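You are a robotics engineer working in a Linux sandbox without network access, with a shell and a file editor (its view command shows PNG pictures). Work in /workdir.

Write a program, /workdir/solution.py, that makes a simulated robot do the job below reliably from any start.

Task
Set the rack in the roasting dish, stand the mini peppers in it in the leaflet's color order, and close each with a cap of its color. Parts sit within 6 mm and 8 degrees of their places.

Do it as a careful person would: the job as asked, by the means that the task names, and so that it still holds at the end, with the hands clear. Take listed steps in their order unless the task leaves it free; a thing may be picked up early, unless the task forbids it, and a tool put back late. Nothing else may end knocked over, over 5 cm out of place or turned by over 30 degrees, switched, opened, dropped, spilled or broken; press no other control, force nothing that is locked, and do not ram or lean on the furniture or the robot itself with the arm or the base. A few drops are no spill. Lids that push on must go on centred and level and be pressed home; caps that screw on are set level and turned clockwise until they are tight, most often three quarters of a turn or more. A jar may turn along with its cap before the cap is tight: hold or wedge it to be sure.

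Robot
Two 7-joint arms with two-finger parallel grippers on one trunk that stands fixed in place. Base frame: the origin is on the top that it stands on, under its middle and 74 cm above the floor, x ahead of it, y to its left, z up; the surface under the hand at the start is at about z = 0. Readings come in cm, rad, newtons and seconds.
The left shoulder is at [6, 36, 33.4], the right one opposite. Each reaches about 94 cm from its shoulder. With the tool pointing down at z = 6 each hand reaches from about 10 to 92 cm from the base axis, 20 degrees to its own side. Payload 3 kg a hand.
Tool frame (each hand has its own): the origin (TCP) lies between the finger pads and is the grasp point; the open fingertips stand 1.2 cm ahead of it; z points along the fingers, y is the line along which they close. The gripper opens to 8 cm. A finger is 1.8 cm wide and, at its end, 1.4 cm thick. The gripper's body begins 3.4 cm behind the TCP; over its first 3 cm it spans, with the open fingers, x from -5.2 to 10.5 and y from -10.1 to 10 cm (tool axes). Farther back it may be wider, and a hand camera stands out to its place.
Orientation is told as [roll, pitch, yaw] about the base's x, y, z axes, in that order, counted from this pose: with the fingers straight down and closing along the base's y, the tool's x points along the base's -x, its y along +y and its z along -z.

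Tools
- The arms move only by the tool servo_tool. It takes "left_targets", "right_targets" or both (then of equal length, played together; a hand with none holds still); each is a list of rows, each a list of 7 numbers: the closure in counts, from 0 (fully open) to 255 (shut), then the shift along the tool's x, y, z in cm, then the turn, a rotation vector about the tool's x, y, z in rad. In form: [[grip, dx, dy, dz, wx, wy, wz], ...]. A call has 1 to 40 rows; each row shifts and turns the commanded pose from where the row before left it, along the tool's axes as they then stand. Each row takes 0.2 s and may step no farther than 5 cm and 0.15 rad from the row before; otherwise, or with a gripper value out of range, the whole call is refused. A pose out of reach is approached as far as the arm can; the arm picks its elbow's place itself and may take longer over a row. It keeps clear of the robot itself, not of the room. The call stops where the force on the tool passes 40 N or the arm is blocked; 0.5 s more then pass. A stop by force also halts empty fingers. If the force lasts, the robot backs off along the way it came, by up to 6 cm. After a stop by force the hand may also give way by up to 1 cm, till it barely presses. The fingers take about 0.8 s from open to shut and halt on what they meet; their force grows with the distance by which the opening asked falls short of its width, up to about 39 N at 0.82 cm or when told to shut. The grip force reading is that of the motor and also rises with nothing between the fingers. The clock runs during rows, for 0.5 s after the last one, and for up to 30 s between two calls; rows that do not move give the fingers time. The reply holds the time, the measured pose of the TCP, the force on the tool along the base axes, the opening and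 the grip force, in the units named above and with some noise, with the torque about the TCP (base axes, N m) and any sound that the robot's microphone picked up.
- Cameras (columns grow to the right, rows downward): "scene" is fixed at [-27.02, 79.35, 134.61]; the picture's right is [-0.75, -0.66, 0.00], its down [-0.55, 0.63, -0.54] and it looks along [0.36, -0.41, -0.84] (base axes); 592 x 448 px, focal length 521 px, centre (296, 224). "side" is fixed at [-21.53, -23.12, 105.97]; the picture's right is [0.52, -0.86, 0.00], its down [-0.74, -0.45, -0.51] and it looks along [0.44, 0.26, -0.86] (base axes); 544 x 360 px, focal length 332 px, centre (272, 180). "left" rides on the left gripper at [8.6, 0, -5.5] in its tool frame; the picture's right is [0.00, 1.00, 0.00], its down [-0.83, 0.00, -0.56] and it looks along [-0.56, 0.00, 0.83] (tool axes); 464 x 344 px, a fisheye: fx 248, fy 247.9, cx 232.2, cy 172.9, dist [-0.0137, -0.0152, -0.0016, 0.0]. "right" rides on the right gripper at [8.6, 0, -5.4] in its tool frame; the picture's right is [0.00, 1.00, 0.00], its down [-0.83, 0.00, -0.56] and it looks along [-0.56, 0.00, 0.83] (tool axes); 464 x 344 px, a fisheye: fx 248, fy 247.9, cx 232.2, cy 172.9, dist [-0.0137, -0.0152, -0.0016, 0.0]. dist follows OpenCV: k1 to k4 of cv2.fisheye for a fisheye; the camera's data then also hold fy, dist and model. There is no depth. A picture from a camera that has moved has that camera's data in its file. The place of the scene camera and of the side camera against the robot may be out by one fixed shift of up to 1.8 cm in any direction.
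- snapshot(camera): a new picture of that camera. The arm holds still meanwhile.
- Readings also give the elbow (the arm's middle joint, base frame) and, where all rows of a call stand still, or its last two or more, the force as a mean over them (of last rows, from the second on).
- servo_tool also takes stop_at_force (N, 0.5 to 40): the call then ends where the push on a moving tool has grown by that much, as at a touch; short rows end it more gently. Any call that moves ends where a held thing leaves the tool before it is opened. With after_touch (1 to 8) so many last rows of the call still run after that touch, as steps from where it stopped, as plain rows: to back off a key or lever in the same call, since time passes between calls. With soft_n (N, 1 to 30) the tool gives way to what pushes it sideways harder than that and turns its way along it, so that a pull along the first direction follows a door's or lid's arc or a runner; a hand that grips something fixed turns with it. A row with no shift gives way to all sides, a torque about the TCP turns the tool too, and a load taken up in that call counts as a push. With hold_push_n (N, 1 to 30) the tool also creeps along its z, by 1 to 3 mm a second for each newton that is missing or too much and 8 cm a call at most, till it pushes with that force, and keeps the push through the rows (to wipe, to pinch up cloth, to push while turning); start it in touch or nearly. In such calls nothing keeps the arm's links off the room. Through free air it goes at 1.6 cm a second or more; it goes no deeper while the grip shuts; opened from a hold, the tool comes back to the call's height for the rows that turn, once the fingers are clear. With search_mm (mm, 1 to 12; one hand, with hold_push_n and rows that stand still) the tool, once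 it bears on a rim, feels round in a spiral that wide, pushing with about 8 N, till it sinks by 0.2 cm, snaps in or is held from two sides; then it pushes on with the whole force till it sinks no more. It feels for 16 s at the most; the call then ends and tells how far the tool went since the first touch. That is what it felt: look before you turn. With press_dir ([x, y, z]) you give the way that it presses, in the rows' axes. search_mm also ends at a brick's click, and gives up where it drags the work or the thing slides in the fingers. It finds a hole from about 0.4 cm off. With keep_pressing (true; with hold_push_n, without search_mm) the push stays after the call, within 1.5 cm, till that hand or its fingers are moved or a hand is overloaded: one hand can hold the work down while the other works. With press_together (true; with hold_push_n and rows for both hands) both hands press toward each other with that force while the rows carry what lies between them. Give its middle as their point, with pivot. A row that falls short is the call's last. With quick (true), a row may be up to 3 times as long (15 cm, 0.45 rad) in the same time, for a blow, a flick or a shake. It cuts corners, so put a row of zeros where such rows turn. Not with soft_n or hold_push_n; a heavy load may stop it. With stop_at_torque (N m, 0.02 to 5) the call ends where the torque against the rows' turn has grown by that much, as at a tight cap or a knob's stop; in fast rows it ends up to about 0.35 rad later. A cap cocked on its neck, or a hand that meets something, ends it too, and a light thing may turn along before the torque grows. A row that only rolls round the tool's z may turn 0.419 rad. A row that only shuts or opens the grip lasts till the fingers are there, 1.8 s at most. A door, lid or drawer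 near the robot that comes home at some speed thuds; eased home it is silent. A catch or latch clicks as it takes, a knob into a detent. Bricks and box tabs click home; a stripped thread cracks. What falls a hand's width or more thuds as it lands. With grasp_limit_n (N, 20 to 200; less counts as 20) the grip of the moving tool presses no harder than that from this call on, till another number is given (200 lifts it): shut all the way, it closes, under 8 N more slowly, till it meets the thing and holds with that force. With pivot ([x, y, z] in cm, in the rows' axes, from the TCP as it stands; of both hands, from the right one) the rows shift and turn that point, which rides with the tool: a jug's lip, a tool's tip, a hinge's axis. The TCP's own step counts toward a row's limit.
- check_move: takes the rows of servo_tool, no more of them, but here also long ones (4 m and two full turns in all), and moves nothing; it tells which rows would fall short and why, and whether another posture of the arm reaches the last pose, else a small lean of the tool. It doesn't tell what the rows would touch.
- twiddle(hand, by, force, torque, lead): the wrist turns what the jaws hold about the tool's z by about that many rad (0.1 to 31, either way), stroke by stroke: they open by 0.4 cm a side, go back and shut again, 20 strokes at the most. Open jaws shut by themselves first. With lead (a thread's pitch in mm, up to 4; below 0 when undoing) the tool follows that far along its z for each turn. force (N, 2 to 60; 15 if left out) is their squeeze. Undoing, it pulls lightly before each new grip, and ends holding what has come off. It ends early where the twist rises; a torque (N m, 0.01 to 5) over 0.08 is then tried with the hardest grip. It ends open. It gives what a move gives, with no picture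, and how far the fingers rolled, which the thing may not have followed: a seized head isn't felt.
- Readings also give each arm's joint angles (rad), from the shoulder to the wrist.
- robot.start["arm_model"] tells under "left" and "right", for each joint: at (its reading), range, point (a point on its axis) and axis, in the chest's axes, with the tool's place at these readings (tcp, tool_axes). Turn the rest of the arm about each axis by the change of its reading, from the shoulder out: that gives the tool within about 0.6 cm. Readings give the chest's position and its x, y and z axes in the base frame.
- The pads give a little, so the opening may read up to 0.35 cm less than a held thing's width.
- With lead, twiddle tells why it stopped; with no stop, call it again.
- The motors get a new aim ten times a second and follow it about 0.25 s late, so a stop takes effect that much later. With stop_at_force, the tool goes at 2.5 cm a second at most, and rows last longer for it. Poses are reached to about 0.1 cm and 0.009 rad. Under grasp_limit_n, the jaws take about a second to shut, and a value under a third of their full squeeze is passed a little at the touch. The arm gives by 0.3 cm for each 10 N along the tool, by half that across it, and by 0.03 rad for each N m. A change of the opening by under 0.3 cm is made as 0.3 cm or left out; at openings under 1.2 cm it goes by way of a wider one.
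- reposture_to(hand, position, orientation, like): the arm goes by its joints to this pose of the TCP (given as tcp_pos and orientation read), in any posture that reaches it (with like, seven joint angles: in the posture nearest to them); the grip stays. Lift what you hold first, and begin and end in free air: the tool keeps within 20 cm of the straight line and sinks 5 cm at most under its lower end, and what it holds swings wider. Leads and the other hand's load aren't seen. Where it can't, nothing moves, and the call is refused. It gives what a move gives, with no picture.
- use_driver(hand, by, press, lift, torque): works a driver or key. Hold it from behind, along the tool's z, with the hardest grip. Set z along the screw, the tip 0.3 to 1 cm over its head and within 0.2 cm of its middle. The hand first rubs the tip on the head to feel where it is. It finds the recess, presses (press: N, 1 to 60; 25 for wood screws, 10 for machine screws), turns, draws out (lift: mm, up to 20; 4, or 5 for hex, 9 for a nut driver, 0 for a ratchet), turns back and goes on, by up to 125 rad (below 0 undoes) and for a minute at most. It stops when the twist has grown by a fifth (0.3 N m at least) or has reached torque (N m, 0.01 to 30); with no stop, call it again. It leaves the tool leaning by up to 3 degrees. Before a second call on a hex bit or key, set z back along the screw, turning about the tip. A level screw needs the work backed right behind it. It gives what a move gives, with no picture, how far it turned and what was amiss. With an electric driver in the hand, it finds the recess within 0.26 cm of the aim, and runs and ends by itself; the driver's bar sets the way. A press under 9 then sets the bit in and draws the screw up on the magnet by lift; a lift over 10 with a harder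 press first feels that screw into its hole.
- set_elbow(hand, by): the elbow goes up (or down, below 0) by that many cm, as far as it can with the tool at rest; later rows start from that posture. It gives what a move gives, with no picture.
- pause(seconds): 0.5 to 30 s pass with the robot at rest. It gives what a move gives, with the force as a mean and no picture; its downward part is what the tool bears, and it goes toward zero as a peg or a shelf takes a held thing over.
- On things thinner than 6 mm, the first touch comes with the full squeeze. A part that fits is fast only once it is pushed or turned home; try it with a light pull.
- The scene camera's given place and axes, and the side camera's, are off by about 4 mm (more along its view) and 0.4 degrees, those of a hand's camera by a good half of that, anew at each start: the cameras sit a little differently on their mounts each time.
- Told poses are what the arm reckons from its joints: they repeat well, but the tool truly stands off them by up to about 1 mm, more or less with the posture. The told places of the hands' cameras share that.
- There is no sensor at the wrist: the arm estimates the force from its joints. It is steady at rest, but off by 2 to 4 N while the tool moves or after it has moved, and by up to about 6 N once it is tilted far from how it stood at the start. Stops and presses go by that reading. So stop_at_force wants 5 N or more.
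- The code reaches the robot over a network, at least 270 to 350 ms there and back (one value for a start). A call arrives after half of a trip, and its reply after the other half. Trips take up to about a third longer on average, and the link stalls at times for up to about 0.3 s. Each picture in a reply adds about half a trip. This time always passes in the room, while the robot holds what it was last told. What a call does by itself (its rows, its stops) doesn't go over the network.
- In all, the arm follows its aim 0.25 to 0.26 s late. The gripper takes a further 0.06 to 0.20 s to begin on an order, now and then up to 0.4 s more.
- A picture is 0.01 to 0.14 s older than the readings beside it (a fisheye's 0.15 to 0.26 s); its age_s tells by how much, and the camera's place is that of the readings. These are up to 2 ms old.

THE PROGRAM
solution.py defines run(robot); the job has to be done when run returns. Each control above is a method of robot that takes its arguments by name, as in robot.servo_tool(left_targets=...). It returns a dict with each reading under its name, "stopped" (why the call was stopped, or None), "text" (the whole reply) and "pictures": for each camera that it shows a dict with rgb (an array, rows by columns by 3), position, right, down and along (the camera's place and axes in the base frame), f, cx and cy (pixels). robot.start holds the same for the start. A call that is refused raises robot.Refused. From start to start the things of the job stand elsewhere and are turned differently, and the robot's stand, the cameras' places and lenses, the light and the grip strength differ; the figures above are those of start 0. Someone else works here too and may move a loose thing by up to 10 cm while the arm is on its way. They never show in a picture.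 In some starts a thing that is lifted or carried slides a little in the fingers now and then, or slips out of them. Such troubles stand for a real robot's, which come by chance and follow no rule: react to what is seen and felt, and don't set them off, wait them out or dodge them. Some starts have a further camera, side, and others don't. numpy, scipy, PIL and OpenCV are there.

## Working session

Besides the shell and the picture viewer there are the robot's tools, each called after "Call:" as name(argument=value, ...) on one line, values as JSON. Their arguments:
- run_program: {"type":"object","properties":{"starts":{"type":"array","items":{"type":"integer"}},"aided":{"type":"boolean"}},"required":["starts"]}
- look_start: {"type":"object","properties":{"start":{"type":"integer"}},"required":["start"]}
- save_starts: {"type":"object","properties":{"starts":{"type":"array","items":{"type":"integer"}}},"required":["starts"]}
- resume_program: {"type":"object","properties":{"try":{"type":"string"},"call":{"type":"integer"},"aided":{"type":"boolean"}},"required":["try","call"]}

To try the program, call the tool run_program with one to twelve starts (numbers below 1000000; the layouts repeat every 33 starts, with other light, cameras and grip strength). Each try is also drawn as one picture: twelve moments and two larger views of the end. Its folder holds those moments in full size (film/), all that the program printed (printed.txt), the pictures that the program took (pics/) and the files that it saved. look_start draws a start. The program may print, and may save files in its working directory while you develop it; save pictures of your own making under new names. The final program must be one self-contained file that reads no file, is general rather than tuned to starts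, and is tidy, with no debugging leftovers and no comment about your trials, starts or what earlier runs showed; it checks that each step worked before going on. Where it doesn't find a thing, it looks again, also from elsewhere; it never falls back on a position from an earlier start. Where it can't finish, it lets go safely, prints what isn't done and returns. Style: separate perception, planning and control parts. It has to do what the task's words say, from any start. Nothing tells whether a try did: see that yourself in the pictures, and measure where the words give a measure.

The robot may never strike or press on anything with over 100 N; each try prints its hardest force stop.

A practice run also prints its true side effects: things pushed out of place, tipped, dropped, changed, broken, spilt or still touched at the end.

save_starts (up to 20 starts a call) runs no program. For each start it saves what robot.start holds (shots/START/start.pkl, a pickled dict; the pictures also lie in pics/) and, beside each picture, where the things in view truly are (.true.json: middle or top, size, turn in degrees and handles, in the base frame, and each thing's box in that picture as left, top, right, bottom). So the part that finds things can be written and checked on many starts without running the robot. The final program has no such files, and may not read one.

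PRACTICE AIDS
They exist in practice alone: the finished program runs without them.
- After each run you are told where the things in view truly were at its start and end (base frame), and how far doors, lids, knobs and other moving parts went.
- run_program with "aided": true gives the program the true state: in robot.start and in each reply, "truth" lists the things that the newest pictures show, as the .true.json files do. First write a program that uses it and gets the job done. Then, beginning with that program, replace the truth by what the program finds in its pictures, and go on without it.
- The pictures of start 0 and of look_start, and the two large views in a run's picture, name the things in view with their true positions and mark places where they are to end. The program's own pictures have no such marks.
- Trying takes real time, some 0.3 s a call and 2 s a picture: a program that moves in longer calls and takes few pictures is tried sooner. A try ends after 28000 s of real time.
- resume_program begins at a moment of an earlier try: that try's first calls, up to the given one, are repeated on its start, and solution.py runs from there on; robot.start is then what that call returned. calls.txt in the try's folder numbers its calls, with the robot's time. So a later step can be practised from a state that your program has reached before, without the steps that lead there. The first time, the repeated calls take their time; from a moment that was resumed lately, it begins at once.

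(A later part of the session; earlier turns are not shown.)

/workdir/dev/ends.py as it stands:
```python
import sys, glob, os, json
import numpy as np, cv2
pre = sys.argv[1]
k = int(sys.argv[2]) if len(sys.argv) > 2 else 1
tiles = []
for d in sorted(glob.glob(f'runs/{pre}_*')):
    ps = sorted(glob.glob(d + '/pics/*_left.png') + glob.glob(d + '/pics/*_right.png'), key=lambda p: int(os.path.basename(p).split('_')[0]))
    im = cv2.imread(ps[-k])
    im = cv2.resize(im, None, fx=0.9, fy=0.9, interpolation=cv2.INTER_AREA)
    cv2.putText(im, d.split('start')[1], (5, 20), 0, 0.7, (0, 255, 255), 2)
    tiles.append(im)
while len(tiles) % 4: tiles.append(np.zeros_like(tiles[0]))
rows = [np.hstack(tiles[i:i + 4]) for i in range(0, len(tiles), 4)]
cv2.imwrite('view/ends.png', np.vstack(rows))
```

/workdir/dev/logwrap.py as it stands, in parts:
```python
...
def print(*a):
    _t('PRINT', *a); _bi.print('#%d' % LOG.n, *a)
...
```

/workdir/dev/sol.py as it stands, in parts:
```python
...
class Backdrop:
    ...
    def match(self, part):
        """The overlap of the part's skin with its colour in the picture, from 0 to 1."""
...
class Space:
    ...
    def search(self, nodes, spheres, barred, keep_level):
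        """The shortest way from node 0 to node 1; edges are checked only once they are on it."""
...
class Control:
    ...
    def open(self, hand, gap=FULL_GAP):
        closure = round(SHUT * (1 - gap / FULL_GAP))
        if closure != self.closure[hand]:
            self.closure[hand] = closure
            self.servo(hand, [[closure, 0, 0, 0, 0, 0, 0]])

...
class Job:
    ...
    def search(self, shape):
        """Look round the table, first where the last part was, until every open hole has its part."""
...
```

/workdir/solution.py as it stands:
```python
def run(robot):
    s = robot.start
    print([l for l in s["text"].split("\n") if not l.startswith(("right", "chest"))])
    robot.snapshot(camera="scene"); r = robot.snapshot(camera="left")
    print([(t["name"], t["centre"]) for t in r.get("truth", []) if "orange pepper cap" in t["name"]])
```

```bash
cd /workdir && cp /tmp/final_v2.py solution.py; cat src/45_solids.py src/50_plan.py
```

```text
class Solid:
    """A box, or with a radius a box or cylinder that is rounded about its z."""

    def __init__(self, frame, centre, half, radius=0.0):
        self.frame, self.half, self.radius = frame @ pose(centre), np.array(half, float), radius
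        self.extent = np.abs(self.frame[:3, :3]) @ (self.half + (radius, radius, 0))

    def distance(self, points):
        over = np.abs(to_local(self.frame, points)) - self.half
        x, y, z = over[..., 0], over[..., 1], over[..., 2]
        side = np.hypot(np.maximum(x, 0), np.maximum(y, 0)) + np.minimum(np.maximum(x, y), 0) - self.radius
        return np.hypot(np.maximum(side, 0), np.maximum(z, 0)) + np.minimum(np.maximum(side, z), 0)


def clearance(solids, spheres, limit=6.0):
    """The least distance, up to the limit, between the solids and each set of balls."""
    centres, radii = spheres[..., :3], spheres[..., 3]
    least = np.full(radii.shape, limit)
    if radii.size == 0:
        return least.min(-1)
    sets = tuple(range(radii.ndim - 1))
    low, high = (centres - radii[..., None]).min(sets), (centres + radii[..., None]).max(sets)
    for solid in solids:
        middle, reach = solid.frame[:3, 3], solid.extent + limit
        near = np.all((low < middle + reach) & (high > middle - reach), -1)
        if near.any():
            least[..., near] = np.minimum(least[..., near], solid.distance(centres[..., near, :]) - radii[..., near])
    return least.min(-1)


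def placed(T, spheres):
    centres = apply(T, spheres[:, :3])
    return np.concatenate([centres, np.broadcast_to(spheres[:, 3:], centres.shape[:-1] + (1,))], -1)


def part_solids(part):
    if part.shape is RACK:
        return [Solid(part.pose, (0, 0, RACK_TOP / 2), (*RACK_HALF, RACK_TOP / 2)),
                Solid(part.pose, (0, 0, KNOB_TOP / 2), (0, 0, KNOB_TOP / 2), KNOB_RADIUS)]
    if part.shape is PEPPER:
        return [Solid(part.pose, (0, 0, 3.4), (0, 0, 2.2), 2.6), Solid(part.pose, (0, 0, 0.6), (0, 0, 0.6), 2.1)]
    return [Solid(part.pose, (0, 0, 0.8), (0, 0, 0.8), 2.45), Solid(part.pose, (0, 0, 1.8), (0, 0, 0.25), 1.9),
            Solid(part.pose, (0, 0, 2.9), (0, 0, 1.0), 0.7)]


def part_balls(shape):
    """A part as balls in its own frame."""
    if shape is RACK:
        return balls(grid(np.linspace(-15.6, 15.6, 13), np.linspace(-7.9, 7.9, 7), (1.2,)), 1.3)
    if shape is PEPPER:
        return np.vstack([balls([(0, 0, 1.9)], 1.9), balls(1.3 * circle(8) + (0, 0, 4.4), 1.3)])
    return np.vstack([balls(1.75 * circle(10) + (0, 0, 1.3), 0.6), balls([(0, 0, 3.2)], 0.7)])


def dish_solids(dish):
    (long, wide), high, wall = DISH_HALF, DISH_RIM / 2, DISH_WALL / 2
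    solids = [Solid(dish, (0, 0, DISH_FLOOR / 2), (long, wide, DISH_FLOOR / 2))]
    for side in (1, -1):
        solids += [Solid(dish, (0, side * (wide - wall), high), (long, wall, high)),
                   Solid(dish, (side * (long - wall), 0, high), (wall, wide, high)),
                   Solid(dish, (side * (long + 1.5), 0, high), (1.5, 4.3, high))]
    return solids


def leaflet_solids(leaflet):
    """The sheet, the back and the foot of the leaflet's stand; its frame has x pointing into it."""
    half = SHEET_WIDTH / 2 + 0.3
    sheet = leaflet @ pose(rotation=turn((0, 1, 0), SHEET_LEAN))
    return [Solid(sheet, (1.0, 0, SHEET_HEIGHT / 2), (1.3, half, SHEET_HEIGHT / 2 + 0.3)),
            Solid(leaflet, (SHEET_FOOT - 4.5, 0, 13.0), (4.5, half, 13.0)),
            Solid(leaflet, (SHEET_FOOT / 2 + 2, 0, 4.0), (SHEET_FOOT / 2 - 2, half, 4.0))]


def pole_solids():
    """The camera pole between the arms, and its clamp."""
    return [Solid(axis_pose((0.8, 0, 0), (-0.185, 0, 1)), (0, 0, 55), (0, 0, 55), 3.5),
            Solid(pose(), (-1, 0, 5.5), (3, 0, 5.5), 5.0)]


def room_solids(world):
    """The table, the walls, the window sill and the pole. The walls stand just behind the table's edges."""
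    wall_x, wall_y = world.corner + (1.0, -0.4)
    return [Solid(pose(), (0, 0, -50), (300, 300, 50)),
            Solid(pose(), (wall_x + 50, 0, 0), (50, 300, 300)),
            Solid(pose(), (0, wall_y - 50, 0), (300, 50, 300)),
            Solid(pose(), (wall_x, 0, 27.5), (6.5, 300, 3.5))] + pole_solids()


def base_solids(arm):
    """An arm's column and, second, the wider zone round its foot that the robot keeps out of."""
    foot = pose((*arm.shoulder[:2], 0))
    return [Solid(foot, (0, 0, 15), (0, 0, 15), 6.5), Solid(foot, (0, 0, 7.7), (0, 0, 7.7), 10.7),
            Solid(foot, (-5, 0, 1.5), (6, 5, 1.5), 4.8)]


def arm_solids(arm, q):
    links, tool = arm.link_balls(q)
    return ([Solid(pose(), ball[:3], (0, 0, 0.85 * ball[3]), ball[3]) for ball in links]
            + [Solid(tool, (3.0, 0, -7.5), (8.3, 10.4, 8.8))])


def screen_solids(arms, hand, postures):
    """The parts of the robot that may stand in the sight of a hand's camera."""
    other = other_hand(hand)
    return arm_solids(arms[other], postures[other]) + [base_solids(arm)[0] for arm in arms.values()] + pole_solids()


def world_solids(world):
    """Everything on and round the table. Until the leaflet is found, wide bounds stand in for it."""
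    solids = room_solids(world)
    if world.leaflet is None:
        solids.append(Solid(pose((41, 20, 0), turn((0, 1, 0), SHEET_LEAN)), (10, 0, 15), (10, 40, 15)))
        solids.append(Solid(pose(), (0, 0, 4), (300, 300, 4)))
    else:
        solids += leaflet_solids(world.leaflet)
    if world.dish is not None:
        solids += dish_solids(world.dish)
    if world.rack is not None:
        solids += part_solids(world.rack_part())
    solids += [Solid(board, (0, 0, BOARD_TOP / 2), (*half, BOARD_TOP / 2)) for half, board in world.boards]
    for part in world.parts:
        solids += part_solids(part)
    return solids


# ----------------------------------------------------------------------------------------------
# Planning: postures and paths
# ----------------------------------------------------------------------------------------------

LINK_MARGIN, SELF_MARGIN, PATH_MARGIN, BUMP_MARGIN = 1.5, 1.0, 2.0, 6.0
JOINT_WEIGHTS = np.array([1.0, 1.0, 1.0, 1.0, 0.7, 0.7, 0.5])
CAMERA_MOUNT = pose((8.6, 0, -5.5), np.array([(0, 1, 0), (-0.827, 0, -0.562), (-0.562, 0, 0.827)]).T)


def travel(q_from, q_to):
    return np.linalg.norm((q_from - q_to) * JOINT_WEIGHTS, axis=-1)


class Space:
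    """The free space of one arm, with the other arm standing still."""

    def __init__(self, arms, hand, postures, solids):
        other = other_hand(hand)
        self.hand, self.arm, self.q = hand, arms[hand], postures[hand]
        self.column = base_solids(self.arm)
        self.solids = solids + base_solids(arms[other]) + arm_solids(arms[other], postures[other])

    def hand_room(self, tools, spheres):
        return clearance(self.solids + self.column, placed(tools, spheres))

    def arm_room(self, q):
        """How far the links keep from the room, the arm itself and its bumps, beyond their margins."""
        links, tool = self.arm.link_balls(q)
        outline = np.vstack([balls(grid((0,), (-7.6, 0, 7.6), (-6.5,)), 3.4), balls([(9.2, 0, -6.4)], 2.1),
                             balls([(0, 7.6, -13.7)], 2.4)])
        far_end = np.concatenate([links[..., 10:, :], placed(tool, outline)], -2)
        apart = far_end[..., :, None, :] - links[..., None, :4, :] * (1, 1, 1, -1)
        own = np.min(np.linalg.norm(apart[..., :3], axis=-1) - apart[..., 3], (-1, -2))
        own = np.minimum(own, clearance(self.column, links[..., 8:, :]))
        room = np.minimum(clearance(self.solids, links) - LINK_MARGIN, own - SELF_MARGIN)
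        for bump in self.arm.bumps:
            room = np.minimum(room, np.linalg.norm(links - bump, axis=-1)[..., 10:].max(-1) - BUMP_MARGIN)
        return room

    def strain(self, q, room):
        """The cost of a posture: near an obstacle, near a joint limit or with the wrist twisted."""
        return (0.25 * np.maximum(3.0 - room, 0) ** 2 + 6.0 * np.maximum(0.4 - self.arm.slack(q), 0)
                + 0.15 * (q[..., 2] ** 2 + q[..., 4] ** 2))

    def stances(self, tools, rolls=36):
        """The free postures for the tool poses: (index of the pose, posture, cost).

        For a pose nearby they include the posture that a straight move from here ends in.
        """
        index, q = self.arm.postures(tools, rolls)
        here = self.arm.forward(self.q)[0]
        near = np.flatnonzero((np.linalg.norm(tools[:, :3, 3] - here[:3, 3], axis=1) < 14.0)
                              & (np.sum(tools[:, :3, :3] * here[:3, :3], (1, 2)) > 1 + 2 * np.cos(0.5)))
        if len(near):
            glided = self.arm.follow(np.tile(self.q, (len(near), 1)), tools[near])[:, -1]
            good = self.arm.slack(glided) > 0.1
            index, q = np.r_[index, near[good]], np.r_[q, glided[good]]
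        room = self.arm_room(q)
        free = room > 0
        return index[free], q[free], self.strain(q[free], room[free])

    def passable(self, q_from, q_to, spheres, margin, keep_level):
        q = np.linspace(q_from, q_to, 3 + int(np.abs(q_to - q_from).max() / 0.035))
        tools = self.arm.forward(q)[0]
        points = tools[:, :3, 3]
        if points[:, 2].min() < points[[0, -1], 2].min() - 4.0:
            return False
        if np.linalg.norm(points - np.linspace(points[0], points[-1], len(q)), axis=1).max() > 17.0:
            return False
        if keep_level and dot(tools[:, 2, :3], tools[0, 2, :3]).min() < np.cos(keep_level):
            return False
        room = self.arm_room(q)
        if room.min() < min(0.0, room[0] - 0.1, room[-1] - 0.1):
            return False
        room = self.hand_room(tools, spheres)
        return room.min() >= min(margin, room[0] - 0.1, room[-1] - 0.1)

    def route(self, goal, spheres, rng, barred=(), keep_level=None):
        """Postures to go through, joint by joint, from the present one to the goal; or None."""
        ends = np.array([self.q, goal])
        tools = self.arm.forward(ends)[0]
        lifted = [self.arm.follow(ends, raised(tools, height))[:, -1] for height in (6, 14, 24)]
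        for spread in (0.15, 0.35, 0.7):
            anchors = np.concatenate([ends] + lifted)
            share = rng.random((160, 1))
            extra = (share * anchors[0::2][rng.integers(4, size=160)]
                     + (1 - share) * anchors[1::2][rng.integers(4, size=160)] + rng.normal(0, spread, (160, 7)))
            extra = np.concatenate(lifted + [extra])
            free = (self.arm.slack(extra) > 0.1) & (self.arm_room(extra) > 0.5)
            free &= self.hand_room(self.arm.forward(extra)[0], spheres) > PATH_MARGIN + 0.5
            nodes = np.concatenate([ends, extra[free][:70]])
            path = self.search(nodes, spheres, barred, keep_level)
            if path is not None:
                return path
        return None

    def search(self, nodes, spheres, barred, keep_level):
        """The shortest way from node 0 to node 1; edges are checked only once they are on it."""
        lengths = travel(nodes[:, None], nodes[None]) + 0.4
        for q_from, q_to in barred:
            lengths[np.outer(travel(nodes, q_from) < 0.1, travel(nodes, q_to) < 0.1)] = np.inf
        checked = set()
        for _ in range(150):
            before = dijkstra(np.where(np.isfinite(lengths), lengths, 0), indices=0, return_predecessors=True)[1]
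            if before[1] < 0:
                return None
            path = [1]
            while path[0] != 0:
                path.insert(0, before[path[0]])
            for edge in zip(path, path[1:]):
                if edge not in checked and not self.passable(*nodes[list(edge)], spheres, PATH_MARGIN, keep_level):
                    lengths[edge] = lengths[edge[::-1]] = np.inf
                    break
                checked.add(edge)
            else:
                return nodes[path[1:]]
        return None

    def rest(self, corner):
        """A posture with the hand drawn up and out of the other arm's way."""
        x, y, z = self.arm.shoulder
        spots = [(x + ahead, max(y + np.sign(y) * 25, corner[1] + 17), z + 10) for ahead in (30, 36)]
        _, q, strain = self.stances(pose(spots, TOOL_DOWN))
        return q[np.argmin(strain + 0.3 * np.abs(q[:, 6]))] if len(q) else self.q

    def lookouts(self, target, distance, spheres, slant=0.0, heading=None, away_from=None, count=4):
        """Postures, best first, whose camera sees the target from about that distance.

        slant is the angle of the line of sight from the vertical; heading, if given, is the way
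        that the camera faces; away_from is a point that the camera should keep well off.
        """
        headings = np.arange(16) * np.pi / 8 if heading is None else heading + np.array([0, -0.2, 0.2])
        options = grid(headings, slant + np.array([0, -0.25, 0.25]), (1.0, 1.25, 1.6))
        facing = turn(UP, options[:, 0])
        sight = facing @ turn((0, 1, 0), -options[:, 1]) @ -UP
        pitch = np.radians(34 - 8) - options[:, 1]
        tools = pose(rotation=facing @ turn((0, 1, 0), pitch) @ TOOL_DOWN)
        eyes = np.asarray(target) - sight * distance * options[:, 2:]
        tools[:, :3, 3] = eyes - tools[:, :3, :3] @ CAMERA_MOUNT[:3, 3]
        cost = 4.0 * np.abs(options[:, 1] - slant) + 4.0 * (options[:, 2] - 1)
        if heading is not None:
            cost += 3.0 * np.abs(options[:, 0] - heading)
        if away_from is not None:
            cost += 12.0 * np.maximum(dot(-sight, unit(np.asarray(away_from) - target)) - 0.75, 0)
        free = np.flatnonzero(self.hand_room(tools, spheres) > PATH_MARGIN + 1.0)
        index, q, strain = self.stances(tools[free], rolls=24)
        total = cost[free[index]] + strain + travel(q, self.q)
        return distinct(q[np.argsort(total)], count)


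def distinct(postures, count):
    """The first few postures that differ clearly from each other."""
    chosen = []
    while len(postures) and len(chosen) < count:
        chosen.append(postures[0])
        postures = postures[travel(postures, postures[0]) > 0.5]
    return chosen
```

```bash
cd /workdir && python3 - <<'EOF'
r='043_start339'
L=[l.split() for l in open(f'/workdir/runs/{r}/calls.txt')]
s=''.join({'reposture_to':'r','snapshot':'*','servo_tool':'s'}[l[3]] for l in L)
for i in range(0,300,100): print(i+1,s[i:i+100])
t=[0]+[float(l[1]) for l in L]
print([(i+1,c,round(t[i+1]-t[i],1)) for i,c in enumerate(s[:305]) if c=='r' and t[i+1]-t[i]<1.75 or c=='s' and (t[i+1]-t[i]>4.7)])
EOF
cat dev/drop.py; grep -l "passed its limit\|was blocked" runs/03[2-9]*/trace.txt runs/04*/trace.txt
```

```text
1 r*r*r*rr*rr*r*r*rrr*r*r*rrr*r*rr*rr*rs*ssss*r*r*ssss*rrs*ssssrr*ssss*rrs*ssssrr*ssss*rrrs*ssssrrr*ss
101 ss*rs*ssssr*ssss*rrs*ssssrr*ssss*rrs*ssssr*ssss*rs*ssssr*ssss*rs*ssssr*ssss*rrs*ssssrr*ssss*rrs*ssss
201 rr*ssss*rrs*ssssrrr*ssss*rs*ssssrr*ssss*rrrrs*ssssrrrr*ssss*rrrs*ssssrr*ssss*rrs*ssssrr*ssss*rrrs*ss
[(82, 's', 4.8), (114, 's', 4.8), (145, 's', 4.8), (159, 's', 5.0), (173, 's', 4.8), (194, 'r', 1.4), (233, 'r', 1.7), (234, 'r', 1.7), (254, 'r', 1.7)]
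_hover0 = Job.hover_over
_drops = {}
def _hover(self, stop):
    _hover0(self, stop)
    if not _drops:
        rng = np.random.default_rng(int(abs(self.control.robot.start['right_tcp_pos'][0] * 1000 + self.world.dish[1, 3] * 977)))
        _drops.update(rng=rng, pepper=int(rng.integers(9, 15)), cap=int(rng.integers(1, 8)))
    if self.load and not self.holds_rack() and within(self.world.dish, DISH_HALF, stop.part_pose[:3, 3]):
        name = self.load.part.shape.name
        if _drops.get(name) == len(self.world.undone()):
            del _drops[name]; hand = self.load.hand
            self.slide(hand, pose((*_drops['rng'].uniform(-4, 4, 2), 1.0)) @ self.control.tool(hand))
            print("DROP", self.carried(), np.round(to_local(self.world.dish, self.carried().centre), 1))
            self.control.open(hand); self.control.close(hand, 20); self.check_load()
Job.hover_over = _hover
runs/035_start275/trace.txt
runs/038_start287/trace.txt
```

```bash
cd /workdir && cat > dev/heights.py <<'EOF'
"""how high loads are carried, from traces"""
import re,sys,glob,numpy as np
H=[];T=[]
for pre in sys.argv[1:]:
  for f in sorted(glob.glob(f'/workdir/runs/{pre}_*/trace.txt')):
    held=None
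    for l in open(f):
        m=re.match(r'#\d+ t(\d+) c\d+ +(\S+) (.*)',l)
        if not m: continue
        t,k,rest=int(m[1]),m[2],m[3]
        if k=='take': held=[rest.split()[1],[],t]
        elif k in('release','PRINT') and held:
            if held[1]: H.append((held[0],np.array(held[1]),t-held[2]))
            held=None
        elif k=='repos' and held: held[1].append(eval(re.search(r'\[[^]]*\]',rest)[0]))
for s in ('pepper','cap'):
    z=np.array([p[:,2].max() for n,p,_ in H if n==s]);n=[len(p) for k,p,_ in H if k==s]
    print(s,len(z),'top height pct 50/75/90/99',np.percentile(z,[50,75,90,99]).round(0),'moves',np.mean(n).round(2),'time',np.mean([t for k,_,t in H if k==s]).round(1))
EOF
python3 dev/heights.py 032 033 042
```

```text
pepper 308 top height pct 50/75/90/99 [14. 15. 19. 43.] moves 1.83 time 22.1
cap 270 top height pct 50/75/90/99 [16. 22. 34. 46.] moves 2.23 time 22.6
```

```bash
cd /workdir; cmp solution.py /tmp/final_v2.py && echo same; wc -l src/*; ls runs | tail -25; python3 dev/ends.py 043 2
```

```text
same
   121 src/00_head.py
   195 src/10_model.py
   199 src/20_view.py
   229 src/25_things.py
   380 src/30_parts.py
   174 src/35_eyes.py
   139 src/40_arm.py
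   125 src/45_solids.py
   159 src/50_plan.py
   344 src/60_transfer.py
    81 src/70_control.py
   481 src/80_job.py
  2627 total
041_start320
042_start322
042_start323
042_start324
042_start325
042_start326
042_start327
042_start328
042_start329
042_start330
042_start331
042_start332
043_start333
043_start334
043_start335
043_start336
043_start337
043_start338
043_start339
043_start340
043_start341
043_start342
043_start343
044_start339
045_start339
```

```bash
cd /workdir; cat src/00_head* src/10_model* src/45_solids*
```

```text
"""Dish of stuffed peppers: rack into the dish, peppers into the rack, caps onto the peppers.

The file has four parts: perception (hand-camera pictures to poses), planning (postures, grasps
and collision-free paths), control (moves and grips that are checked) and the job itself.
Lengths are in cm and angles in rad, in the base frame unless a comment says otherwise.
"""
from contextlib import suppress
from dataclasses import dataclass, field, replace
from functools import lru_cache, partial
from itertools import filterfalse
from operator import itemgetter

import cv2
import numpy as np
from scipy.linalg import block_diag
from scipy.ndimage import gaussian_filter1d, map_coordinates
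from scipy.sparse.csgraph import dijkstra
from scipy.spatial.transform import Rotation

HANDS = ("left", "right")
UP = np.array([0.0, 0.0, 1.0])
TOOL_DOWN = np.diag([-1.0, 1.0, -1.0])


class StepFailed(Exception):
    """A step did not work out; the job looks again and goes on from what it sees."""


class NoWay(StepFailed):
    """An arm can't get to a posture."""


def other_hand(hand):
    return HANDS[1 - HANDS.index(hand)]


# ----------------------------------------------------------------------------------------------
# Geometry
# ----------------------------------------------------------------------------------------------

def unit(v):
    return v / (np.linalg.norm(v, axis=-1, keepdims=True) + 1e-12)


def dot(a, b):
    return np.sum(a * b, axis=-1)


def turn(axis, angle):
    """Rotation matrices about one unit axis, for any array of angles."""
    x, y, z = axis
    cross = np.array([[0.0, -z, y], [z, 0.0, -x], [-y, x, 0.0]])
    angle = np.asarray(angle, float)[..., None, None]
    return np.eye(3) + np.sin(angle) * cross + (1 - np.cos(angle)) * (cross @ cross)


def pose(position=(0, 0, 0), rotation=np.eye(3)):
    """Homogeneous transforms from positions and rotation matrices (broadcast together)."""
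    position, rotation = np.asarray(position, float), np.asarray(rotation, float)
    out = np.zeros(np.broadcast_shapes(position.shape[:-1], rotation.shape[:-2]) + (4, 4))
    out[..., :3, :3], out[..., :3, 3], out[..., 3, 3] = rotation, position, 1.0
    return out


def flat_pose(x, y, yaw, z=0.0):
    return pose(np.stack(np.broadcast_arrays(x, y, z), -1), turn(UP, yaw))


def axis_pose(position, axis):
    """A pose with its z along the axis and, unless that is upright, its y level."""
    axis = unit(np.asarray(axis, float))
    heading = turn(UP, np.arctan2(axis[1], axis[0]))
    return pose(position, heading @ turn((0, 1, 0), np.arccos(np.clip(axis[2], -1, 1))))


def nudged(T, change):
    """The pose shifted by change[:3] and turned about its own origin by change[3:]."""
    change = np.asarray(change, float)
    return pose(T[:3, 3] + change[..., :3], Rotation.from_rotvec(change[..., 3:]).as_matrix() @ T[:3, :3])


def raised(T, height):
    out = np.array(T)
    out[..., 2, 3] += height
    return out


def apply(T, points):
    return np.asarray(points, float) @ np.swapaxes(T[..., :3, :3], -1, -2) + T[..., None, :3, 3]


def to_local(T, points):
    return (np.asarray(points, float) - T[:3, 3]) @ T[:3, :3]


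def within(T, half, points):
    return np.all(np.abs(to_local(T, points)[..., :2]) < half, -1)


def yaw_of(T):
    return np.arctan2(T[1, 0], T[0, 0])


def tilt_of(T):
    return np.arccos(np.clip(T[2, 2], -1, 1))


def angle_about(axis, start, end):
    """The turn about the axis that takes one direction closest to another."""
    return np.arctan2(dot(np.cross(start, end), axis), dot(start, end) - dot(start, axis) * dot(end, axis))


def grid(*axes):
    return np.stack(np.meshgrid(*axes, indexing="ij"), -1).reshape(-1, len(axes)).astype(float)


def circle(count):
    angles = np.arange(count) * 2 * np.pi / count
    return np.stack([np.cos(angles), np.sin(angles), np.zeros(count)], -1)


# ----------------------------------------------------------------------------------------------
# The things of the job
# ----------------------------------------------------------------------------------------------

COLOURS = ("red", "orange", "yellow", "green")

DISH_HALF, DISH_RIM, DISH_FLOOR, DISH_WALL = (17.25, 9.5), 3.4, 0.4, 0.3
RACK_HALF, RACK_TOP = (16.65, 8.9), 2.4
KNOB_RADIUS, KNOB_TOP = 0.87, 5.0
HOLES, HOLE_RADIUS = grid((4.3, -4.3), (12.0, 4.0, -4.0, -12.0))[:, ::-1], 2.55
BOARD_HALVES, BOARD_TOP = ((16.4, 8.95), (15.85, 8.0)), 1.0
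SHEET_WIDTH, SHEET_HEIGHT, SHEET_LEAN, SHEET_FOOT = 42.0, 29.7, np.radians(25), 20.0
PLAN_SCALE = (0.304, 0.318)     # of the leaflet's drawing of the rack from above
NEAR_CORNER = np.array([66.0, -51.0])   # until the walls have been seen, the arms keep within this


@dataclass(frozen=True, eq=False)
class Shape:
    """A kind of part. Its origin is the middle of its bottom, and its z points to its top."""
    name: str
    middle: float           # height of its middle
    profile: tuple = ()     # (height, radius) of the coloured skin, which has four lobes
    rests: tuple = (0.0,)   # tilts at which it lies still
    play: float = 0.3       # how far off the middle of its seat it may be set down


RACK = Shape("rack", RACK_TOP)
PEPPER = Shape("pepper", 2.9, ((0.0, 1.25), (0.35, 1.74), (1.1, 2.07), (2.4, 2.36), (4.2, 2.55), (5.6, 2.5)),
               rests=(0.0, np.radians(85), np.pi), play=0.25)
CAP = Shape("cap", 1.2, ((0.7, 2.39), (1.2, 2.37), (1.67, 2.11), (2.03, 1.42)),
            rests=(0.0, np.radians(27), np.radians(130)), play=0.15)
PLUG, CALYX, STEM = ((0.0, 1.35), (0.7, 1.65)), ((1.9, 1.0),), ((2.2, 0.5), (3.9, 0.8))
PEPPER_HEIGHT, LOBES = 5.6, 0.028
PEPPER_LEAN, CAP_LEAN = 0.7, 0.9    # of one that has toppled against the edge of a hole, or between peppers
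MOUTH = ((PEPPER_HEIGHT, 1.94),)


@dataclass(eq=False)
class Part:
    shape: Shape
    colour: str
    pose: np.ndarray
    views: list = field(default_factory=list)   # the latest pictures that show it at this pose
    score: float = 0.0                          # how well it matched them, up to 1
    proven: bool = False                        # seen well from two places, or held
    tint: float = 0.0                           # the evidence that it is orange rather than red

    @property
    def centre(self):
        return self.pose[:3, 3] + self.shape.middle * self.pose[:3, 2]

    @property
    def oddness(self):
        """From 0 at a tilt at which the part lies still to 1 at one at which it needs a prop."""
        return np.clip(np.abs(np.array(self.shape.rests) - tilt_of(self.pose)).min() / 0.3 - 0.5, 0, 1)

    @property
    def credit(self):
        return self.score - 0.15 * self.oddness

    def become(self, other):
        vars(self).update(vars(other))

    def add_tint(self, tint):
        self.tint += tint
        if self.colour in ("red", "orange"):
            self.colour = "orange" if self.tint > 0 else "red"

    def __str__(self):
        return f"{self.colour} {self.shape.name}"


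def atop(pepper):
    """The pose of a cap that closes an upright pepper."""
    mouth = apply(pepper.pose, [(0, 0, PEPPER_HEIGHT)])[0]
    return flat_pose(*mouth[:2], yaw_of(pepper.pose), DISH_FLOOR + PEPPER_HEIGHT - PLUG[1][0])


@dataclass
class World:
    """What is known of the table. Dish, rack and boards have their x along their long side."""
    corner: np.ndarray = field(default_factory=NEAR_CORNER.copy)
    leaflet: np.ndarray = None
    order: list = None                              # the colour of each hole
    dish: np.ndarray = None
    rack: np.ndarray = None                         # None while it is carried
    boards: list = field(default_factory=list)      # (half sizes, pose)
    parts: list = field(default_factory=list)       # the peppers and caps that are not being carried
    doubts: set = field(default_factory=set)        # "dish" or "rack", if it may have been moved

    def without(self, part):
        return replace(self, rack=None if part.shape is RACK else self.rack,
                       parts=[other for other in self.parts if other is not part])

    def rack_part(self):
        return Part(RACK, "steel", self.rack)

    def rack_seated(self):
        if self.rack is None:
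            return False
        miss = to_local(self.dish, self.rack[:3, 3]) - DISH_FLOOR * UP
        return np.all(np.abs(miss) < (0.9, 0.9, 0.3)) and tilt_of(self.rack) < 0.02

    def rack_seat(self, rack):
        """Where the rack belongs, the same way round as at a pose that it has."""
        return self.dish @ flat_pose(0, 0, np.pi * (dot(rack[:3, 0], self.dish[:3, 0]) < 0), DISH_FLOOR)

    def in_dish(self, part):
        return within(self.dish, DISH_HALF, part.centre)

    def over_the_rack(self, point):
        return self.rack is not None and within(self.rack, RACK_HALF, point)

    def over_a_hole(self, point, play=1.5):
        return np.linalg.norm(to_local(self.rack, point)[:2] - HOLES, axis=1).min() < play

    def in_a_hole(self, part):
        """Whether the part is a pepper that stands on the dish's floor in one of the rack's holes."""
        return (part.shape is PEPPER and self.rack_seated() and tilt_of(part.pose) < 0.25
                and part.pose[2, 3] < DISH_FLOOR + 1.0 and self.over_a_hole(part.centre, 1.2))

    def filled(self):
        """Whether peppers stand in the rack; it then can only move along with the dish."""
        return any(map(self.in_a_hole, self.parts))

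    def is_capped(self, part):
        return part.shape is PEPPER and any(
            cap.shape is CAP and np.linalg.norm(to_local(part.pose, cap.centre) - (PEPPER_HEIGHT + 0.5) * UP) < 2.0
            for cap in self.parts)

    def pepper_under(self, part):
        """If the part is a cap that sits on a pepper in a hole, be it cocked: that pepper."""
        if part.shape is CAP and tilt_of(part.pose) < 0.6:
            for pepper in filter(self.in_a_hole, self.parts):
                if np.linalg.norm(to_local(atop(pepper), part.centre) - CAP.middle * UP) < 1.5:
                    return pepper
        return None

    def seat(self, shape, hole):
        """Where the pepper of a hole belongs, or its cap."""
        if shape is PEPPER:
            return flat_pose(*apply(self.rack, [(*HOLES[hole], 0)])[0, :2], yaw_of(self.rack), DISH_FLOOR)
        return atop(self.seated(PEPPER, hole))

    def aim(self, shape, hole):
        """A seat, shifted within its play so that the offsets of rack, pepper and cap don't add up."""
        seat = self.seat(shape, hole)
        shifts = apply(self.dish, np.c_[HOLES, np.zeros(len(HOLES))]) - seat[:3, 3] * (1, 1, 0)
        shift = min(shifts, key=np.linalg.norm)
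        return pose(shift * shape.play / max(np.linalg.norm(shift), RACK.play)) @ seat

    def seated(self, shape, hole):
        """The part that sits as it should at a hole, or None."""
        if not self.rack_seated() or (shape is CAP and not self.seated(PEPPER, hole)):
            return None
        seat = self.seat(shape, hole)
        for part in self.parts:
            miss = part.centre - apply(seat, [(0, 0, shape.middle)])[0]
            if (part.shape is shape and part.colour == self.order[hole] and np.linalg.norm(miss[:2]) < 0.9
                    and abs(miss[2]) < 0.5 and tilt_of(part.pose) < np.radians(8)):
                return part
        return None

    def open_holes(self, shape):
        return [hole for hole in range(len(HOLES)) if not self.seated(shape, hole)]

    def loose(self, shape):
        """The proven parts of a shape that have yet to be placed: of each colour the likeliest two in all."""
        placed = [self.seated(shape, hole) for hole in range(len(HOLES))]
        loose = []
        for colour in COLOURS:
            alike = [part for part in self.parts if part.shape is shape and part.colour == colour]
            alike.sort(key=lambda part: (part not in placed, not part.proven, -part.score))
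            loose += [part for part in alike[:self.order.count(colour)] if part.proven and part not in placed]
        return loose

    def strays(self):
        """The parts that have fallen into the dish, but neither into a hole nor onto a pepper."""
        return [part for shape in (PEPPER, CAP) for part in self.loose(shape)
                if self.in_dish(part) and not (self.in_a_hole(part) or self.pepper_under(part))]

    def missing(self, shape):
        return len(self.open_holes(shape)) - len(self.loose(shape))

    def next_shape(self):
        if not self.rack_seated():
            return RACK
        return PEPPER if self.open_holes(PEPPER) else CAP

    def undone(self):
        if self.order is None:
            return ["the rack", "all peppers", "all caps"]
        return ["the rack"] * (not self.rack_seated()) + [
            f"{self.order[hole]} {shape.name} {hole + 1}" for shape in (PEPPER, CAP) for hole in self.open_holes(shape)]

class Solid:
    """A box, or with a radius a box or cylinder that is rounded about its z."""

    def __init__(self, frame, centre, half, radius=0.0):
        self.frame, self.half, self.radius = frame @ pose(centre), np.array(half, float), radius
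        self.extent = np.abs(self.frame[:3, :3]) @ (self.half + (radius, radius, 0))

    def distance(self, points):
        over = np.abs(to_local(self.frame, points)) - self.half
        x, y, z = over[..., 0], over[..., 1], over[..., 2]
        side = np.hypot(np.maximum(x, 0), np.maximum(y, 0)) + np.minimum(np.maximum(x, y), 0) - self.radius
        return np.hypot(np.maximum(side, 0), np.maximum(z, 0)) + np.minimum(np.maximum(side, z), 0)


def clearance(solids, spheres, limit=6.0):
    """The least distance, up to the limit, between the solids and each set of balls."""
    centres, radii = spheres[..., :3], spheres[..., 3]
    least = np.full(radii.shape, limit)
    if radii.size == 0:
        return least.min(-1)
    sets = tuple(range(radii.ndim - 1))
    low, high = (centres - radii[..., None]).min(sets), (centres + radii[..., None]).max(sets)
    for solid in solids:
        middle, reach = solid.frame[:3, 3], solid.extent + limit
        near = np.all((low < middle + reach) & (high > middle - reach), -1)
        if near.any():
            least[..., near] = np.minimum(least[..., near], solid.distance(centres[..., near, :]) - radii[..., near])
    return least.min(-1)


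def placed(T, spheres):
    centres = apply(T, spheres[:, :3])
    return np.concatenate([centres, np.broadcast_to(spheres[:, 3:], centres.shape[:-1] + (1,))], -1)


def part_solids(part):
    if part.shape is RACK:
        return [Solid(part.pose, (0, 0, RACK_TOP / 2), (*RACK_HALF, RACK_TOP / 2)),
                Solid(part.pose, (0, 0, KNOB_TOP / 2), (0, 0, KNOB_TOP / 2), KNOB_RADIUS)]
    if part.shape is PEPPER:
        return [Solid(part.pose, (0, 0, 3.4), (0, 0, 2.2), 2.6), Solid(part.pose, (0, 0, 0.6), (0, 0, 0.6), 2.1)]
    return [Solid(part.pose, (0, 0, 0.8), (0, 0, 0.8), 2.45), Solid(part.pose, (0, 0, 1.8), (0, 0, 0.25), 1.9),
            Solid(part.pose, (0, 0, 2.9), (0, 0, 1.0), 0.7)]


def part_balls(shape):
    """A part as balls in its own frame."""
    if shape is RACK:
        return balls(grid(np.linspace(-15.6, 15.6, 13), np.linspace(-7.9, 7.9, 7), (1.2,)), 1.3)
    if shape is PEPPER:
        return np.vstack([balls([(0, 0, 1.9)], 1.9), balls(1.3 * circle(8) + (0, 0, 4.4), 1.3)])
    return np.vstack([balls(1.75 * circle(10) + (0, 0, 1.3), 0.6), balls([(0, 0, 3.2)], 0.7)])


def dish_solids(dish):
    (long, wide), high, wall = DISH_HALF, DISH_RIM / 2, DISH_WALL / 2
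    solids = [Solid(dish, (0, 0, DISH_FLOOR / 2), (long, wide, DISH_FLOOR / 2))]
    for side in (1, -1):
        solids += [Solid(dish, (0, side * (wide - wall), high), (long, wall, high)),
                   Solid(dish, (side * (long - wall), 0, high), (wall, wide, high)),
                   Solid(dish, (side * (long + 1.5), 0, high), (1.5, 4.3, high))]
    return solids


def leaflet_solids(leaflet):
    """The sheet, the back and the foot of the leaflet's stand; its frame has x pointing into it."""
    half = SHEET_WIDTH / 2 + 0.3
    sheet = leaflet @ pose(rotation=turn((0, 1, 0), SHEET_LEAN))
    return [Solid(sheet, (1.0, 0, SHEET_HEIGHT / 2), (1.3, half, SHEET_HEIGHT / 2 + 0.3)),
            Solid(leaflet, (SHEET_FOOT - 4.5, 0, 13.0), (4.5, half, 13.0)),
            Solid(leaflet, (SHEET_FOOT / 2 + 2, 0, 4.0), (SHEET_FOOT / 2 - 2, half, 4.0))]


def pole_solids():
    """The camera pole between the arms, and its clamp."""
    return [Solid(axis_pose((0.8, 0, 0), (-0.185, 0, 1)), (0, 0, 55), (0, 0, 55), 3.5),
            Solid(pose(), (-1, 0, 5.5), (3, 0, 5.5), 5.0)]


def room_solids(world):
    """The table, the walls, the window sill and the pole. The walls stand just behind the table's edges."""
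    wall_x, wall_y = world.corner + (1.0, -0.4)
    return [Solid(pose(), (0, 0, -50), (300, 300, 50)),
            Solid(pose(), (wall_x + 50, 0, 0), (50, 300, 300)),
            Solid(pose(), (0, wall_y - 50, 0), (300, 50, 300)),
            Solid(pose(), (wall_x, 0, 27.5), (6.5, 300, 3.5))] + pole_solids()


def base_solids(arm):
    """An arm's column and, second, the wider zone round its foot that the robot keeps out of."""
    foot = pose((*arm.shoulder[:2], 0))
    return [Solid(foot, (0, 0, 15), (0, 0, 15), 6.5), Solid(foot, (0, 0, 7.7), (0, 0, 7.7), 10.7),
            Solid(foot, (-5, 0, 1.5), (6, 5, 1.5), 4.8)]


def arm_solids(arm, q):
    links, tool = arm.link_balls(q)
    return ([Solid(pose(), ball[:3], (0, 0, 0.85 * ball[3]), ball[3]) for ball in links]
            + [Solid(tool, (3.0, 0, -7.5), (8.3, 10.4, 8.8))])


def screen_solids(arms, hand, postures):
    """The parts of the robot that may stand in the sight of a hand's camera."""
    other = other_hand(hand)
    return arm_solids(arms[other], postures[other]) + [base_solids(arm)[0] for arm in arms.values()] + pole_solids()


def world_solids(world):
    """Everything on and round the table. Until the leaflet is found, wide bounds stand in for it."""
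    solids = room_solids(world)
    if world.leaflet is None:
        solids.append(Solid(pose((41, 20, 0), turn((0, 1, 0), SHEET_LEAN)), (10, 0, 15), (10, 40, 15)))
        solids.append(Solid(pose(), (0, 0, 4), (300, 300, 4)))
    else:
        solids += leaflet_solids(world.leaflet)
    if world.dish is not None:
        solids += dish_solids(world.dish)
    if world.rack is not None:
        solids += part_solids(world.rack_part())
    solids += [Solid(board, (0, 0, BOARD_TOP / 2), (*half, BOARD_TOP / 2)) for half, board in world.boards]
    for part in world.parts:
        solids += part_solids(part)
    return solids
```

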